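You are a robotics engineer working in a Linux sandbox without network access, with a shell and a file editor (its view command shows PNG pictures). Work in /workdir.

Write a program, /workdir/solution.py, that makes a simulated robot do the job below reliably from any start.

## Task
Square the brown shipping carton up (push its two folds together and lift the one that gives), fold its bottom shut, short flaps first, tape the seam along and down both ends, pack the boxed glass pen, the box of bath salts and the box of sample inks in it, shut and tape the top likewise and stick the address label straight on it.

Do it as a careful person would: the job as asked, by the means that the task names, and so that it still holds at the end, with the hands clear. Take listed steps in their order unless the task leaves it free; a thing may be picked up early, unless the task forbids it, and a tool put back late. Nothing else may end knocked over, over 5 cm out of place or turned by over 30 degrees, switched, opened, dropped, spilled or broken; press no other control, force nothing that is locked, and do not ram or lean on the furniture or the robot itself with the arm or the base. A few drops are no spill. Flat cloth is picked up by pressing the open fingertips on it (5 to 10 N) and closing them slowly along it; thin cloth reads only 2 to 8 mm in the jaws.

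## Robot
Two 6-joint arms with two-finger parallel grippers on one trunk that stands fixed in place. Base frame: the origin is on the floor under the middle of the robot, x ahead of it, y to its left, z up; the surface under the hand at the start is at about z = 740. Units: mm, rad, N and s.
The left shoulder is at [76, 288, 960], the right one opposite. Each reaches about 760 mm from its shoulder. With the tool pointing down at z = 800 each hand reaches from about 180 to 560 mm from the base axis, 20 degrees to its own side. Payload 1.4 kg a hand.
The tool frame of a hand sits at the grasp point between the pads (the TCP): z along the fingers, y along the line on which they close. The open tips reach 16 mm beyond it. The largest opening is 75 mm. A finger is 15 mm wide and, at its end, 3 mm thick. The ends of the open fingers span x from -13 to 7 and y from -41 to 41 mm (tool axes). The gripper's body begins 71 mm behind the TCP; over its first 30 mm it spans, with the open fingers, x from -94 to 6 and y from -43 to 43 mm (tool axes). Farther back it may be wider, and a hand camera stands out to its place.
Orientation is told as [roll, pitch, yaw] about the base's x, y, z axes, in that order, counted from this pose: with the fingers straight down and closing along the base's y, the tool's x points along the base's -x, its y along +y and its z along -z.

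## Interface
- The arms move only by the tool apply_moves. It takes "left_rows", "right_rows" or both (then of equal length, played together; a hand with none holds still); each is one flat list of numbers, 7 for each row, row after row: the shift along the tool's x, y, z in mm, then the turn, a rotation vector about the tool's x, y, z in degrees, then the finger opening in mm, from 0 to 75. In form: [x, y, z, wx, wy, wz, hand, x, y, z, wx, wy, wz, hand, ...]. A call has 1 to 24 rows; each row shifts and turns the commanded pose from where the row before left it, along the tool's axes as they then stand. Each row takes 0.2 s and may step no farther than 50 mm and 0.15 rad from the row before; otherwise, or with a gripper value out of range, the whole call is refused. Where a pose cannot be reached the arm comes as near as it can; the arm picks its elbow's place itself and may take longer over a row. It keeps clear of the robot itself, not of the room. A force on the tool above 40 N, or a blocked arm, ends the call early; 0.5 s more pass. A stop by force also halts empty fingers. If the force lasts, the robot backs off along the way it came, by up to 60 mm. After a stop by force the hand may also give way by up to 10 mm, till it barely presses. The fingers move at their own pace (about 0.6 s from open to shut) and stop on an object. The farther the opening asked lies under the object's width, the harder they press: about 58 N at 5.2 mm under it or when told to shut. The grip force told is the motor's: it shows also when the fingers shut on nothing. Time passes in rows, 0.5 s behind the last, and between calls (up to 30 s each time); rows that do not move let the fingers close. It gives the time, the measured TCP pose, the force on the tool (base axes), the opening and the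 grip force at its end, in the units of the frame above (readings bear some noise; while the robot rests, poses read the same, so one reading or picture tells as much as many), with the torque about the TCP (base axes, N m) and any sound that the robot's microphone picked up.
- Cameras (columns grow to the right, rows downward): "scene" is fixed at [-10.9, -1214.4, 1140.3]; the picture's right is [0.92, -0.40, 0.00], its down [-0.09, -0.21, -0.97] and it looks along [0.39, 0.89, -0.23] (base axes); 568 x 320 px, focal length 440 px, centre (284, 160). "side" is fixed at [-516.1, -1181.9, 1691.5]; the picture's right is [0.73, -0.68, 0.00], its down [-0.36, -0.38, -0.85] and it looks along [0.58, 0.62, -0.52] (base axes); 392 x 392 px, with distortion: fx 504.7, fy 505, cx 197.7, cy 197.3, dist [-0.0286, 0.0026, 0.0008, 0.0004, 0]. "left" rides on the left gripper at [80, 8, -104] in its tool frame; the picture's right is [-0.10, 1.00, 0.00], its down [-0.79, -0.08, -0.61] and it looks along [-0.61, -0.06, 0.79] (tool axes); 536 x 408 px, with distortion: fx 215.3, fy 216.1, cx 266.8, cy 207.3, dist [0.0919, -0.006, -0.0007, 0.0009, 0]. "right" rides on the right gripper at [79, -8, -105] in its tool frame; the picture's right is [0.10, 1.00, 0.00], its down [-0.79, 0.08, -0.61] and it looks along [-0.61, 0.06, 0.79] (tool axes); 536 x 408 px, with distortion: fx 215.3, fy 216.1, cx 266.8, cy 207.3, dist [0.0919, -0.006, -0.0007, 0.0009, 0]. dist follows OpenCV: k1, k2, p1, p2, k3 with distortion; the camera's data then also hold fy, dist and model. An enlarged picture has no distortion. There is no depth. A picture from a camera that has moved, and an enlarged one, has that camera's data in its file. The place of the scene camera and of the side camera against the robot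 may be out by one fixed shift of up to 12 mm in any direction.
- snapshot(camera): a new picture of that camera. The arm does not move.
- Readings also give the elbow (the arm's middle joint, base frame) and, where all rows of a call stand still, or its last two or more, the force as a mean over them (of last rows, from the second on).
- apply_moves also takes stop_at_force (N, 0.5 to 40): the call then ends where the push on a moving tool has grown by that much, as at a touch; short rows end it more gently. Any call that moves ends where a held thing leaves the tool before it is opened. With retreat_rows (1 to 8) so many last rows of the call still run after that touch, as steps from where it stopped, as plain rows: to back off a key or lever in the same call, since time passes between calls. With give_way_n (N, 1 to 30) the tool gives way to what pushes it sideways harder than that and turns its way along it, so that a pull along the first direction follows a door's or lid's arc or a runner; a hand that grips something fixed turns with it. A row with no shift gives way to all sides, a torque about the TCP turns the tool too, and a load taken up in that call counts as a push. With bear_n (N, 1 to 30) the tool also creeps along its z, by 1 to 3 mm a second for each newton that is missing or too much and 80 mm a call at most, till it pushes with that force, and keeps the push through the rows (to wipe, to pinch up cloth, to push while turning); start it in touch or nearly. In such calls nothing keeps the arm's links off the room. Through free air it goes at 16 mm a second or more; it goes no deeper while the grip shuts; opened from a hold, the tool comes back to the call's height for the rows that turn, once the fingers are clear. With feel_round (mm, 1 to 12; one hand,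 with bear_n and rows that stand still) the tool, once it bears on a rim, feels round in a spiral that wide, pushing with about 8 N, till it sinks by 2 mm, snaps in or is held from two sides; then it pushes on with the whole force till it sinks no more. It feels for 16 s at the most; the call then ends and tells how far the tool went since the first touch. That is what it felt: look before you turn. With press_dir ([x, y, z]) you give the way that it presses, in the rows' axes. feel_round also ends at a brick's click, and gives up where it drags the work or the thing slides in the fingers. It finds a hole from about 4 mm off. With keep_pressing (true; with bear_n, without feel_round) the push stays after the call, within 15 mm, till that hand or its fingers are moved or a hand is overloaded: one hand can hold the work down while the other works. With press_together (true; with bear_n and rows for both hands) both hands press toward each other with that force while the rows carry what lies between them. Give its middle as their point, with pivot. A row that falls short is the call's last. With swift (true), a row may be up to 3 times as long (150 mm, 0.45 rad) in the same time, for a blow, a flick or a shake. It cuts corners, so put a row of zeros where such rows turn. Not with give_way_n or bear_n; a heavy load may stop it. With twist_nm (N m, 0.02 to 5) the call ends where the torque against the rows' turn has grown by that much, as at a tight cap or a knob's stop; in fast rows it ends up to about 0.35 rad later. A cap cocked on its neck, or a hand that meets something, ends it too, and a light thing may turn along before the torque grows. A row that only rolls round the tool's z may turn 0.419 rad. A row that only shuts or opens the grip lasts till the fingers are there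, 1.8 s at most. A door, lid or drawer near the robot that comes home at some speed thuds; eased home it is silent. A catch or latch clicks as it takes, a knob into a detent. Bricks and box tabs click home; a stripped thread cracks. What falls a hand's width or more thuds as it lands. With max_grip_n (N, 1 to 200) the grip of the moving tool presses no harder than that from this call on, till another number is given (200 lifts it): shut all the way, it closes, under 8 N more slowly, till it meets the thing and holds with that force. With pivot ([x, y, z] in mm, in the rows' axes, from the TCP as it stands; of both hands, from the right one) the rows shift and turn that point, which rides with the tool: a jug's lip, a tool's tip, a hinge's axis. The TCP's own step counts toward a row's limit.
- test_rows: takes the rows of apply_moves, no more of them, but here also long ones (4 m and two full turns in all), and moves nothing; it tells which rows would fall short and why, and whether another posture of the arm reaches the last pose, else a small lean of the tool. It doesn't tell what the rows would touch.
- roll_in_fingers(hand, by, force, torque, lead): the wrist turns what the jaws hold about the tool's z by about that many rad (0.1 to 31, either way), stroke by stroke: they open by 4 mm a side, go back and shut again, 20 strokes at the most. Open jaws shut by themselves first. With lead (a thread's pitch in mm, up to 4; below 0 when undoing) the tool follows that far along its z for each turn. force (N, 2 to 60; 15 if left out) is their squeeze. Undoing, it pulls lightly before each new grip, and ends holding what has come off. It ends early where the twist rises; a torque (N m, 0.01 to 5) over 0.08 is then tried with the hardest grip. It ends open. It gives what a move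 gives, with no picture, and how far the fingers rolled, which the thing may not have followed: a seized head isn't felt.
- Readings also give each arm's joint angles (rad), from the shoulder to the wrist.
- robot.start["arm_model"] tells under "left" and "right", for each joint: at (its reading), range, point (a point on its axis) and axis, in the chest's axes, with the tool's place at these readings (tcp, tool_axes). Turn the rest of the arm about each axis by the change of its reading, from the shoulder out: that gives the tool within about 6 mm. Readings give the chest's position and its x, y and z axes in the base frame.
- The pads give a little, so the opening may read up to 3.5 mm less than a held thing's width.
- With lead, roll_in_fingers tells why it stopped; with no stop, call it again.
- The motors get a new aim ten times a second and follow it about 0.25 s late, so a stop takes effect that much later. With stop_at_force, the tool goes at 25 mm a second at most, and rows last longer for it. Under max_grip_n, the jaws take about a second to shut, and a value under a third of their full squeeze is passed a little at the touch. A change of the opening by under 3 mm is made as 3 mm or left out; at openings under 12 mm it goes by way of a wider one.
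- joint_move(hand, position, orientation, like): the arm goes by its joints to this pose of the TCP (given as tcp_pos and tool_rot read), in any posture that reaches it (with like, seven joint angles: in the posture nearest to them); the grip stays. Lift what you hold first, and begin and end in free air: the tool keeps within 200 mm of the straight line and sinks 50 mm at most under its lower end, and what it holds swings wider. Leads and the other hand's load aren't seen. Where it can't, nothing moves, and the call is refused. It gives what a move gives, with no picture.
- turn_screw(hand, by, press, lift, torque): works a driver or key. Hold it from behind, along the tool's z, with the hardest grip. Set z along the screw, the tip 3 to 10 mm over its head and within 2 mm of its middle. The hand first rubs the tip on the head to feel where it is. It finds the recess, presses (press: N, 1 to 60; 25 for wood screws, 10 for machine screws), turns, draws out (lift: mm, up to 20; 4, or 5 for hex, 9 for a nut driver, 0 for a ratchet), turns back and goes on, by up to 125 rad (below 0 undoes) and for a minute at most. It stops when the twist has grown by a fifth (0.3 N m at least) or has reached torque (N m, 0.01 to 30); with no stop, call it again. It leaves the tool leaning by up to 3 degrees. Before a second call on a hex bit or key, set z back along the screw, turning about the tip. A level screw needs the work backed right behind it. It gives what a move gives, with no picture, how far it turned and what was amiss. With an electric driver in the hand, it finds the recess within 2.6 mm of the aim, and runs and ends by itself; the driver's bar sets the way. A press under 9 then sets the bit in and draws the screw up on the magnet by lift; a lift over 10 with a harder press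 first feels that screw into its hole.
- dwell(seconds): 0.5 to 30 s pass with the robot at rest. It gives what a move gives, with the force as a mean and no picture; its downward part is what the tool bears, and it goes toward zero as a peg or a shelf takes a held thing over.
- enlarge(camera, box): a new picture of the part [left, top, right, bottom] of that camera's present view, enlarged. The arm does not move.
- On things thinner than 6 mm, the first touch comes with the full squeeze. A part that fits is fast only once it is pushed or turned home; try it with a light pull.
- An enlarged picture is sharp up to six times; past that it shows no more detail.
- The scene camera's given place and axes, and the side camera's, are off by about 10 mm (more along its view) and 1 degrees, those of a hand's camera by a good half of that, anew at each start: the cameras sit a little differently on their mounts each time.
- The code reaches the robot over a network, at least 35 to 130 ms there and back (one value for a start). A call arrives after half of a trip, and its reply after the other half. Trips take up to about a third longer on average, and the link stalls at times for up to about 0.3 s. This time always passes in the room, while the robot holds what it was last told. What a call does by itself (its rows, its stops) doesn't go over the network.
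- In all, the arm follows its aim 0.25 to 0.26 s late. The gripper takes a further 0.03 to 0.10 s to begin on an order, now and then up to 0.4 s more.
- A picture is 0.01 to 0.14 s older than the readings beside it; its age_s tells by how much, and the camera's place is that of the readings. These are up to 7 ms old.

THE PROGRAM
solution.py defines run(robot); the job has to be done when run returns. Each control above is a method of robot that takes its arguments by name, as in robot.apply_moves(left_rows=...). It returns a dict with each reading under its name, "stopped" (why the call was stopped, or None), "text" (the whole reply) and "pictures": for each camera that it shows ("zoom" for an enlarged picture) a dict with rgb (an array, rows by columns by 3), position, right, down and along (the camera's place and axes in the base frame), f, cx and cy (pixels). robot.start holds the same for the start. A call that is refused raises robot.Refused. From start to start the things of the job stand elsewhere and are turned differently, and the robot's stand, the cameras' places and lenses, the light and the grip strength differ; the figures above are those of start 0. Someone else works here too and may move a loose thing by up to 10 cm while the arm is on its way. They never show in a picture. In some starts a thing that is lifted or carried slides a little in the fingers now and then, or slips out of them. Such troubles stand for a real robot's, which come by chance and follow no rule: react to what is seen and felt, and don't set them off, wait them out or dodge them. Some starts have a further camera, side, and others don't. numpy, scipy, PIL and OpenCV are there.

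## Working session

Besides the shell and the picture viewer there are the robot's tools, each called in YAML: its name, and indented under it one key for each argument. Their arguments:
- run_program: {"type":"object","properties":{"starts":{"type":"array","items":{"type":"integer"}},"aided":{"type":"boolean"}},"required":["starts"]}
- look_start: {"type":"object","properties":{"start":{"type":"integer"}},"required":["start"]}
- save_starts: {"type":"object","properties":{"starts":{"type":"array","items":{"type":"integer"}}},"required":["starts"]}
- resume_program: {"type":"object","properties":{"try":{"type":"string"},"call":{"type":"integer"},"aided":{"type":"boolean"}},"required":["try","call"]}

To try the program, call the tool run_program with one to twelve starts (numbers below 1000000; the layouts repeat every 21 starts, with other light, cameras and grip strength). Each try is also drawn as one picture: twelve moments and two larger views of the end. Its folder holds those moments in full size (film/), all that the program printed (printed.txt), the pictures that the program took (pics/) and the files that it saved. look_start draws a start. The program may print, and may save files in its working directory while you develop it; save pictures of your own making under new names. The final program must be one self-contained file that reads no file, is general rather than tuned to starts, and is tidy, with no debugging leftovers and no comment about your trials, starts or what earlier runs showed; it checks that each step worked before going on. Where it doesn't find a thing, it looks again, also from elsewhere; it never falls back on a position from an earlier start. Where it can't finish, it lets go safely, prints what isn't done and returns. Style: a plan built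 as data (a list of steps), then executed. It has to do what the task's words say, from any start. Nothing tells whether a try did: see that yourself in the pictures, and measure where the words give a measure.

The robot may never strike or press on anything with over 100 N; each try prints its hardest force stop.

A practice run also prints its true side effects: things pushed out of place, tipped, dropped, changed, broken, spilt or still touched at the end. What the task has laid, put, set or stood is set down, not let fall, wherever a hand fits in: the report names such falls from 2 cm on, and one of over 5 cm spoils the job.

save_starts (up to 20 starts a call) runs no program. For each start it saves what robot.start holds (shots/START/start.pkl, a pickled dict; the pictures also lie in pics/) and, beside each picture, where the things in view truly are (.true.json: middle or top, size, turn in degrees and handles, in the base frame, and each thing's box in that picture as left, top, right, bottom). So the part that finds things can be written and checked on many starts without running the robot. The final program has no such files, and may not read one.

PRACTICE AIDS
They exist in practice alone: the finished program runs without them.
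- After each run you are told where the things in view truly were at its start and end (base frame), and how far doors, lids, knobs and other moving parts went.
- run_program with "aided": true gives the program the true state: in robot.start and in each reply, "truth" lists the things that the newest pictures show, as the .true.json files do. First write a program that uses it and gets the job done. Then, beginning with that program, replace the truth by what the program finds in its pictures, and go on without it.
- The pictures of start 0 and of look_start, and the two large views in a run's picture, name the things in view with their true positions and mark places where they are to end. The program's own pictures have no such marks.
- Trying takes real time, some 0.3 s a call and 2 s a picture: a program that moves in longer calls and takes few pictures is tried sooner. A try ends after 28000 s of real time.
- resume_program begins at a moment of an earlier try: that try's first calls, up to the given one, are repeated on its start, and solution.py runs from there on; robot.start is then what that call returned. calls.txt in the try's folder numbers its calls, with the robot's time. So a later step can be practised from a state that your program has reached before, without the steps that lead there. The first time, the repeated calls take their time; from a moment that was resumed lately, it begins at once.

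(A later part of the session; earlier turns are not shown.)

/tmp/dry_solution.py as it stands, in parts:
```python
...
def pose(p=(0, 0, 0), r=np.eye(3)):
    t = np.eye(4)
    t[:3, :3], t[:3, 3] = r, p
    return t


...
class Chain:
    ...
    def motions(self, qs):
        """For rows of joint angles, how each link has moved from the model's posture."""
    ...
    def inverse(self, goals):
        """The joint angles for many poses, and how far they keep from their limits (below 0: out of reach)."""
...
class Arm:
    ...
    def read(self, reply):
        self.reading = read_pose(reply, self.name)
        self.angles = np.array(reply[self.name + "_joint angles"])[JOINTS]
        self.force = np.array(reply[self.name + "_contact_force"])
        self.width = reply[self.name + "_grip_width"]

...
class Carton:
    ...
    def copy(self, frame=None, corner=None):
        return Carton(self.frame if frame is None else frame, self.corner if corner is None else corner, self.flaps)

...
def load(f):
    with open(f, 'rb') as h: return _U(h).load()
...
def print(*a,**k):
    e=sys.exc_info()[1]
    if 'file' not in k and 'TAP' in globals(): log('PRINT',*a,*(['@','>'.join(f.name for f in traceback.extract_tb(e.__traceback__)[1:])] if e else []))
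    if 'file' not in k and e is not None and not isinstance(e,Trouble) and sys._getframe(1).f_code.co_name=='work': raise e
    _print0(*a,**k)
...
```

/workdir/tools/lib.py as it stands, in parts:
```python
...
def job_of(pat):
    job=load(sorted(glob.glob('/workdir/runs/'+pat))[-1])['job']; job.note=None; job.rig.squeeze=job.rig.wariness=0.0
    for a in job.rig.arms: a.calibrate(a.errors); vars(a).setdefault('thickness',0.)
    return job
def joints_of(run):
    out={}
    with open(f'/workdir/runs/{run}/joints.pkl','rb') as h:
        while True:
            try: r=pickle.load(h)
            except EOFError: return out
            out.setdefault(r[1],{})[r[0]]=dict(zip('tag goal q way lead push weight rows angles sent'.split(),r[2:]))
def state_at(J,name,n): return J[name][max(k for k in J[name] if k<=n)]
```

```bash
cd /workdir && cat > probe/check.py <<'E'
exec(open('/workdir/tools/lib.py').read())
link,X_=pickle.load(open('/workdir/probe/small.pkl','rb'))
def gballs(a,sent,w):
    q=a.motors.inverse(sent)[0][0]; F=a.motors.motions(q)[0]; z=a.motors.motions(np.zeros(6))[0]
    T=np.array([F[j]@(a.motors.tool if j==5 else inv(z[j])@pose(a.motors.points[0])) for j in range(6)])[link]
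    loc=X_[:,:3].copy(); f=np.abs(X_[:,4])>0; loc[f,1]-=np.sign(loc[f,1])*(75-w)/2
    return np.einsum('sij,sj->si',T[:,:3,:3],loc)+T[:,:3,3]
def d(L,R,sl,sr,wl,wr):
    D=np.linalg.norm(gballs(L,sl,wl)[:,None]-gballs(R,sr,wr),axis=2)-X_[:,3,None]-X_[:,3]; return round(D.min()),*map(int,np.unravel_index(D.argmin(),D.shape))
def widths(run):
    out={};w={}
    for l in open(f'/workdir/runs/{run}/trace.txt'):
        for m in re.finditer(r'\| ([lr]) .*? w(\d+)',l): w[m[1]]=float(m[2])
        out[int(l.split()[0])]=dict(w)
    return out
for run,ns in (('097_start103',[976,1060,1141]),('087_start30',[461]),('085_start19',[783,799]),('084_start32',[475,477,478])):
    job=job_of(run+'/ck_*_s10.pkl'); J=joints_of(run); L,R=job.rig.arms; W=widths(run)
    for n in ns:
        s=[state_at(J,a.name,n)['sent'] for a in (L,R)]; print(run,n,'actual',d(L,R,*s,W[n]['l'],W[n]['r']),'open',d(L,R,*s,75,75))
for run in ('097_start65','097_start80','097_start82','097_start101','089_start42','089_start57'):
    job=job_of(run+'/ck_*_s10.pkl'); J=joints_of(run); L,R=job.rig.arms; W=widths(run); o=[]
    for n in sorted({*J['left'],*J['right']})[8:]:
        s=[state_at(J,a.name,n)['sent'] for a in (L,R)]; o.append((d(L,R,*s,75,75)[0],d(L,R,*s,W[n]['l'],W[n]['r'])[0],n))
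    print(run,sorted(o)[:6])
E
python3 probe/check.py
```

```text
097_start103 976 actual (-1, 5, 27) open (3, 5, 27)
097_start103 1060 actual (-6, 5, 27) open (-3, 5, 27)
097_start103 1141 actual (-3, 5, 27) open (1, 5, 27)
087_start30 461 actual (-3, 5, 27) open (2, 5, 27)
085_start19 783 actual (-4, 25, 12) open (-5, 25, 12)
085_start19 799 actual (-5, 25, 12) open (-7, 25, 12)
084_start32 475 actual (2, 27, 22) open (-1, 12, 23)
084_start32 477 actual (-10, 12, 23) open (-34, 12, 23)
084_start32 478 actual (21, 27, 22) open (-1, 27, 22)
097_start65 [(-7, 47, 941), (-2, 40, 812), (1, 36, 793), (1, 45, 350), (3, 35, 796), (4, 26, 734)]
097_start80 [(-14, 14, 727), (-13, 12, 707), (-11, 20, 706), (-7, 16, 708), (-7, 51, 733), (-7, 51, 735)]
097_start82 [(0, 9, 803), (1, 10, 802), (1, 45, 826), (3, 12, 804), (3, 18, 800), (5, 23, 870)]
097_start101 [(-3, 53, 821), (-3, 54, 819), (-2, 56, 817), (-1, 25, 803), (-1, 57, 815), (2, 26, 804)]
089_start42 [(-11, 39, 773), (-10, -1, 908), (-10, 56, 794), (-4, 5, 389), (-3, 55, 772), (-3, 60, 793)]
089_start57 [(-1, 21, 397), (1, 46, 837), (1, 47, 835), (2, 49, 834), (2, 50, 833), (3, 52, 832)]
```

```bash
cd /workdir && wc -l src/*.py && cat src/arm.py
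```

```text
   250 src/arm.py
   151 src/calib.py
   113 src/cam.py
   171 src/carrying.py
    98 src/carton.py
   147 src/fit.py
   384 src/handling.py
   466 src/job.py
   243 src/kin.py
   100 src/label.py
    61 src/packing.py
   397 src/rig.py
   281 src/sight.py
   123 src/taping.py
    94 src/things.py
  3079 total
# ----------------------------------------------------------------------------------------------------------------------
# The arms
# ----------------------------------------------------------------------------------------------------------------------

HANDS = ("left", "right")
JOINTS = [0, 1, 3, 4, 5, 6]
STIFFNESS = np.array([80.0, 80, 80, 10, 10, 10])                  # N m per rad
FRICTION = np.radians([0.28, 0.12, 0.5, 0.35, 0.45, 0.44])        # how far a moving joint trails its aim
BINDING = np.radians([0, 0.072, 0, 0.14, 0.2, 0])                 # and how much farther for each N m that it bears
PLAY = np.radians([0.11, 0.045, 0.05, 0.04, 0.03, 0.07])          # how far a link trails its motor
SAG = np.radians([0, 0.045, 0, 0.3, 0.3, 0.3])                    # how far a link bends beyond its motor for each N m
LINK_MASSES = np.array([1.4, 1.0, 0.45, 0.4, 0.9])
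DRIFT = np.array([[4.3, 0, -0.75], [0, -2.0, 0], [0, 0.45, 0]])   # mm by which the tool shifts per degree of the wrist's offsets
ERROR_SPREAD = np.r_[0.5, 0.5, 0.5, 3, 3, 3, 3, 3, 4, 0.3, 0.3, 0.7, 0.7, 0.7, 0.3, 0.3, 0.3]   # joints, base, camera mount
FINGER = np.array([[-37.7, 0, -30], [-25.4, 0, -10], [-12.3, 0, 8], [-4, 0, 16], [6.2, 0.9, 16], [6.6, 2.7, 8],
                   [6, 6.7, -12], [6.6, 11, -24], [6.6, 16.1, -36], [5.9, 22, -48]])
FINGER_BASES = (np.array([[6.1, 22.6, -56], [6, 24.2, -70], [-25, 24.4, -70]]),
                np.array([[7.9, 22.8, -56], [6.4, 24, -62], [-25, 24, -62]]))
FINGER_BALLS = np.array([[3, 1.5, 12, 4], [-3, 1.5, 12, 4], [1, 2.5, 3, 5], [-10, 2.5, 3, 5], [0, 4, -10, 6],
                         [-18, 4, -10, 6], [-2, 7, -26, 8], [-26, 6, -26, 8], [-6, 11, -42, 12], [-36, 10, -44, 12],
                         [-6, 12, -60, 12], [-32, 12, -60, 12], [-58, 12, -60, 12], [-82, 12, -62, 12]])
PALM_BALLS = np.array([[x, y, -86, 18] for x in (-78, -44, -10) for y in (-27, 0, 27)]
                      + [[-44, 0, -120, 36], [5, 0, -123, 9], [28, 0, -119, 9], [52, 0, -115, 9], [84, 0, -110, 22]])
TIP = np.array([1.0, 0, 16])
TIP_CORNERS = np.vstack([FINGER[2:6], FINGER[4:6] * [1, -1, 1]]) - TIP


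def read_pose(reply, name):
    return pose(reply[name + "_tcp_pos"], Rotation.from_euler("xyz", reply[name + "_tool_rot"]).as_matrix() @ DOWN)


class Arm:
    """One arm. Its angles are those of its links; the motors read them with the errors found by calibration."""

    def __init__(self, name, start):
        self.name, self.side = name, 1 if name == "left" else -1
        model, chest = start["arm_model"][name], pose(start["chest position"], np.array(start["chest axes"]).T)
        tool = np.array(model["tool_axes"])
        low, high = np.array(model["range"])[JOINTS].T
        self.motors = Chain(np.array(model["at"])[JOINTS], apply(chest, np.array(model["point"])[JOINTS]),
                            np.array([chest[:3, :3] @ unit(model["axis"][j]) for j in JOINTS]),
                            chest @ pose(model["tcp"], axes(tool[2], tool[0])), low, high)
        self.mount = pose([79.2, 7.7 * self.side, -104.5], axes([-0.61, -0.06 * self.side, 0.79], [-0.1 * self.side, 1, 0]))
        self.lens, self.grey = Picture(start["pictures"][name]), np.array([128.0, 126, 116])
        self.grip, self.mounted = 75.0, False
        self.adrift = False                                       # whether the robot's commanded pose may differ from the one sent
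        self.unload()
        self.way = np.zeros(6)
        self.errors = np.zeros(len(ERROR_SPREAD))
        self.read(start)
        self.calibrate(self.errors)
        self.resume()

    def read(self, reply):
        self.reading = read_pose(reply, self.name)
        self.angles = np.array(reply[self.name + "_joint angles"])[JOINTS]
        self.force = np.array(reply[self.name + "_contact_force"])
        self.width = reply[self.name + "_grip_width"]

    def unload(self):
        """The hand holds nothing. A load has balls that fill it and a middle, in the tool's frame, a weight and a thickness."""
        self.held, self.middle, self.weight, self.thickness = np.zeros((0, 4)), np.zeros(3), 0.0, 0.0

    def has_lost_load(self):
        return self.weight > 0 and self.width < self.thickness - 11

    @contextmanager
    def supposing(self, **state):
        """For planning, lets the arm be in another state for a while."""
        before = {name: getattr(self, name) for name in state}
        vars(self).update(state)
        try:
            yield
        finally:
            vars(self).update(before)

    def resume(self):
        """Takes the place where the arm stands as its aim."""
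        self.sent, self.goal, self.way = self.reading, self.q, np.zeros(6)
        self.relax()

    def relax(self):
        """Drops the pushes and the corrections that its aim holds."""
        self.lead, self.push, self.thrust = np.zeros(6), np.zeros(6), np.zeros(3)

    def base(self, errors):
        foot = pose(self.motors.points[0])
        return foot @ twist(np.r_[errors[6:11], 0]) @ inv(foot)

    def calibrate(self, errors):
        if hasattr(self, "goal"):
            self.goal = self.links(self.goal - self.offset(self.goal, self.errors), errors)
        self.errors, m, base = errors, self.motors, self.base(errors)
        offset, margin = np.radians(errors[:6]), np.array([0.1, 0.1, 0.08, 0.05, 0.05, 0.06])
        self.chain = Chain(m.q0, apply(base, m.points), m.spins @ base[:3, :3].T, base @ m.tool,
                           np.maximum(m.low + np.maximum(offset, 0) + margin, [-9, -9, 0.5, -9, -9, -9]), m.high + np.minimum(offset, 0) - margin)
        self.camera = self.mount @ twist(errors[11:])
        p = self.chain.points
        crook = p[2] + 60 * unit(unit(p[2] - p[1]) + np.cross(unit(p[3] - p[2]), self.chain.spins[2]))
        links = [(1, p[1] + s * (p[2] - p[1]), 42) for s in (0, 0.25, 0.5, 0.75, 1)]
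        links += [(2, crook + s * (p[3] - crook), radius) for s, radius in zip(np.linspace(0, 1, 6), (70, 70, 56, 38, 38, 38))]
        wrist = p[5] + self.chain.spins[5] * np.dot(p[4] - p[5], self.chain.spins[5])
        links += [(3, p[3], 42), (3, (p[3] + p[4]) / 2, 38), (3, wrist + 58 * unit(p[4] - wrist), 40), (4, wrist, 42)]
        self.link_of = np.array([j for j, _, _ in links])
        self.link_balls = np.array([[*centre, radius] for _, centre, radius in links])

    def drift(self, errors):
        return errors[3:6] @ DRIFT * [1, self.side, 1]

    def offset(self, q, errors):
        """How far links at these angles stand from what their motors read."""
        jacobian = self.motors.jacobians(q)[1][0] * np.c_[[1, 1, 1, 1300, 1300, 1300]]
        return np.radians(errors[:6]) + np.linalg.solve(jacobian @ jacobian.T + 2500 * np.eye(6), np.r_[self.drift(errors), 0, 0, 0]) @ jacobian

    def links(self, bent, errors):
        q = bent + self.offset(bent, errors)
        for _ in range(2):
            q = 0.25 * q + 0.75 * (bent + self.offset(q, errors))
        return q

    def torques(self, q):
        """What each joint bears of the weight of the arm and its load, in N m."""
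        m = self.motors
        links = m.motions(q)[0]
        p = (links[:, :3, :3] @ m.points[..., None])[..., 0] + links[:, :3, 3]
        spins = (links[:, :3, :3] @ m.spins[..., None])[..., 0]
        middles = np.vstack([(p[1:4] + p[2:5]) / 2, p[5], apply(links[5] @ m.tool, [[-30, 0, -90], self.middle])])
        masses = np.triu(np.ones((6, 6)), -1) * np.r_[LINK_MASSES, self.weight / 9.81]
        moment = masses @ middles - masses.sum(axis=1, keepdims=True) * p
        return 9.81e-3 * (moment[:, 0] * spins[:, 1] - moment[:, 1] * spins[:, 0])

    @property
    def bent(self):
        """The links' angles, but for the calibrated offsets."""
        return self.angles + SAG * self.torques(self.angles) - PLAY * self.way

    @property
    def q(self):
        return self.links(self.bent, self.errors)

    @property
    def tool(self):
        return self.chain.forward(self.q)

    @property
    def target(self):
        return self.chain.forward(self.goal)

    def aim(self, q):
        """The pose to command so that the links come to these angles."""
        motor = q - self.offset(q, self.errors)
        torques = self.torques(motor)
        motor = motor - SAG * torques + (FRICTION + BINDING * np.abs(torques) + PLAY) * self.way + self.lead + self.push
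        motor = motor + self.bend_for(q, self.weight * Z, self.middle)
        return self.motors.forward(np.clip(motor, self.motors.low + 0.01, self.motors.high - 0.01))

    def bend_for(self, q, force, at=TIP):
        """How far the joints' aims must lie ahead for a point of the tool to push with this force."""
        tools, jacobians = self.chain.jacobians(q)
        forces = np.broadcast_to(force, (len(tools), 3))
        wrenches = np.hstack([forces, np.cross(tools[:, :3, :3] @ at, forces)])
        return (wrenches[:, None] @ jacobians).reshape(np.shape(q)) * 1e-3 / STIFFNESS

    def lag(self, at=TIP):
        """How far a point of the tool is from where it is wanted."""
        return apply(self.target, at) - apply(self.tool, at)

    def stiffness(self, way):
        """The force in N that it takes to shift the fingertips by a mm in a direction, against the give of the joints."""
        return 1e-3 / (self.bend_for(self.goal, way) ** 2 @ STIFFNESS)

    def hand_balls(self, grip=None):
        """The balls that fill the hand, those of the fingertips last."""
        finger = FINGER_BALLS[::-1] + [0, (self.grip if grip is None else grip) / 2, 0, 0]
        return np.vstack([PALM_BALLS, np.stack([finger, finger * [1, -1, 1, 1]], axis=1).reshape(-1, 4)])

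    def balls(self, qs, grip=None):
        """Centres and radii of the balls that fill the arm, the hand and what it holds, for rows of angles."""
        links = self.chain.motions(qs)
        hand = moved(self.chain.tool, np.vstack([self.held, self.hand_balls(grip)]))
        frames = links[:, self.link_of]
        arm = (frames[..., :3, :3] @ self.link_balls[:, :3, None])[..., 0] + frames[..., :3, 3]
        tool = hand[:, :3] @ links[:, 5, :3, :3].transpose(0, 2, 1) + links[:, 5, None, :3, 3]
        return np.concatenate([arm, tool], axis=1), np.r_[self.link_balls[:, 3], hand[:, 3]]

    def commanded_balls(self, qs, grip=None):
        """The balls as the robot's own guard against collisions takes them: by the motors' aims, wider, without the load."""
        if self.weight:
            qs = qs + self.bend_for(qs, self.weight * Z, self.middle)
        centres, radii = self.balls(qs - np.radians(self.errors[:6]), grip)
        links = len(self.link_balls)
        own = np.r_[:links, links + len(self.held):len(radii)]
        return centres[:, own] - self.errors[6:9] - self.drift(self.errors), np.where(own < links, np.minimum(radii[own], 42) + 11, radii[own] + 2)

    def hand_box(self, q, margin):
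        """An upright box around the wrist and the open hand at these angles."""
        (centres,), radii = self.balls(q, 75)
        centres, reach = centres[11:], radii[11:, None] + margin
        return Box(pose(), (centres - reach).min(axis=0), (centres + reach).max(axis=0))

    def finger_outline(self, opening):
        """The outline of both fingers as the hand's camera sees it, in the tool's frame, dark on its right."""
        outlines = []
        for base, side in zip(FINGER_BASES, (self.side, -self.side)):
            points = (np.vstack([FINGER, base]) + [0, opening / 2, 0]) * [1, side, 1]
            outlines.append(points if side > 0 else points[::-1])
        return outlines

    def find_mount(self, picture):
        """Finds where the camera sits on the hand from the outline of the open fingers."""
        outline = apply(inv(self.mount), np.vstack([chain_of(o) for o in self.finger_outline(self.width)]))
        darkness, picture.hidden[:] = -picture.rgb.mean(axis=2) / 70, False
        index, part = along(outline, 6)
        way = outline[index, 1] - outline[index, 0]
        points = outline[index, 0] + part[:, None] * way
        normal = (picture.project(points + 0.01 * way) - picture.project(points))[:, ::-1] * [-1, 1]
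        normal *= 3 / np.linalg.norm(normal, axis=1, keepdims=True)
        shifts = np.mgrid[-14:14.1:1, -14:14.1:1, -21:21.1:1.5].reshape(3, -1).T
        pixels = picture.project((points - shifts[:, None]).reshape(-1, 3)).reshape(len(shifts), -1, 2)
        soft = cv2.GaussianBlur(darkness, (0, 0), 1)
        contrast = np.clip(sample(soft, pixels + normal) - sample(soft, pixels - normal), -0.5, 0.5).mean(axis=1)
        x = np.r_[shifts[contrast.argmax()], 0, 0, 0]
        for search, scale in ((4, 0.8), (3, 0.5), (2, 0.3)):
            edges = Edges(picture, darkness, apply(inv(twist(x)), outline), search, 0.05, spacing=3)
            x, _ = solve(lambda x: edges.residuals(apply(inv(twist(x)), outline)), x, [6, 6, 8, 0.35, 0.35, 0.35], scale=scale)
        if edges.support(apply(inv(twist(x)), outline)).sum() > 0.65 * edges.expected.sum():
            self.mount, self.mounted = self.mount @ twist(x), True
            self.calibrate(self.errors)
        return self.mounted

    def own_mask(self, picture):
        """The pixels of the hand's camera that show the hand itself."""
        mask = np.zeros((picture.height, picture.width), np.uint8)
        corners = np.array([[x, y, z] for x in (8, -94) for y in (-46, 46) for z in (-60, -104)])
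        for points in self.finger_outline(self.width) + [corners]:
            pixels = picture.project(apply(inv(self.camera), points))
            cv2.fillConvexPoly(mask, cv2.convexHull(pixels.round().astype(np.int32)), 1)
        return cv2.dilate(mask, np.ones((9, 9), np.uint8)) > 0

    def aimed(self, eyes, at, rolls, above):
        """The tool's poses that put its camera at these eyes, with a point so many degrees above the picture's middle."""
        sights = unit(at - eyes)
        rights = unit(np.cross(unit((at - self.chain.points[0]) * [1, 1, 0]) + 0.6 * Z, sights))
        turns = np.stack([rights, np.cross(sights, rights), sights], axis=-1) @ spun(Z, np.radians(rolls)) @ spun(X, -np.radians(above))
        return poses_of(eyes, turns) @ inv(self.camera)

    def follow(self, poses):
        """Joint angles along a row of poses, or None where the arm cannot follow it."""
        qs, slack = self.chain.inverse(poses)
        return qs if slack.min() > -0.03 and np.abs(np.diff(np.vstack([self.goal, qs]), axis=0)).max() < 0.7 else None
```

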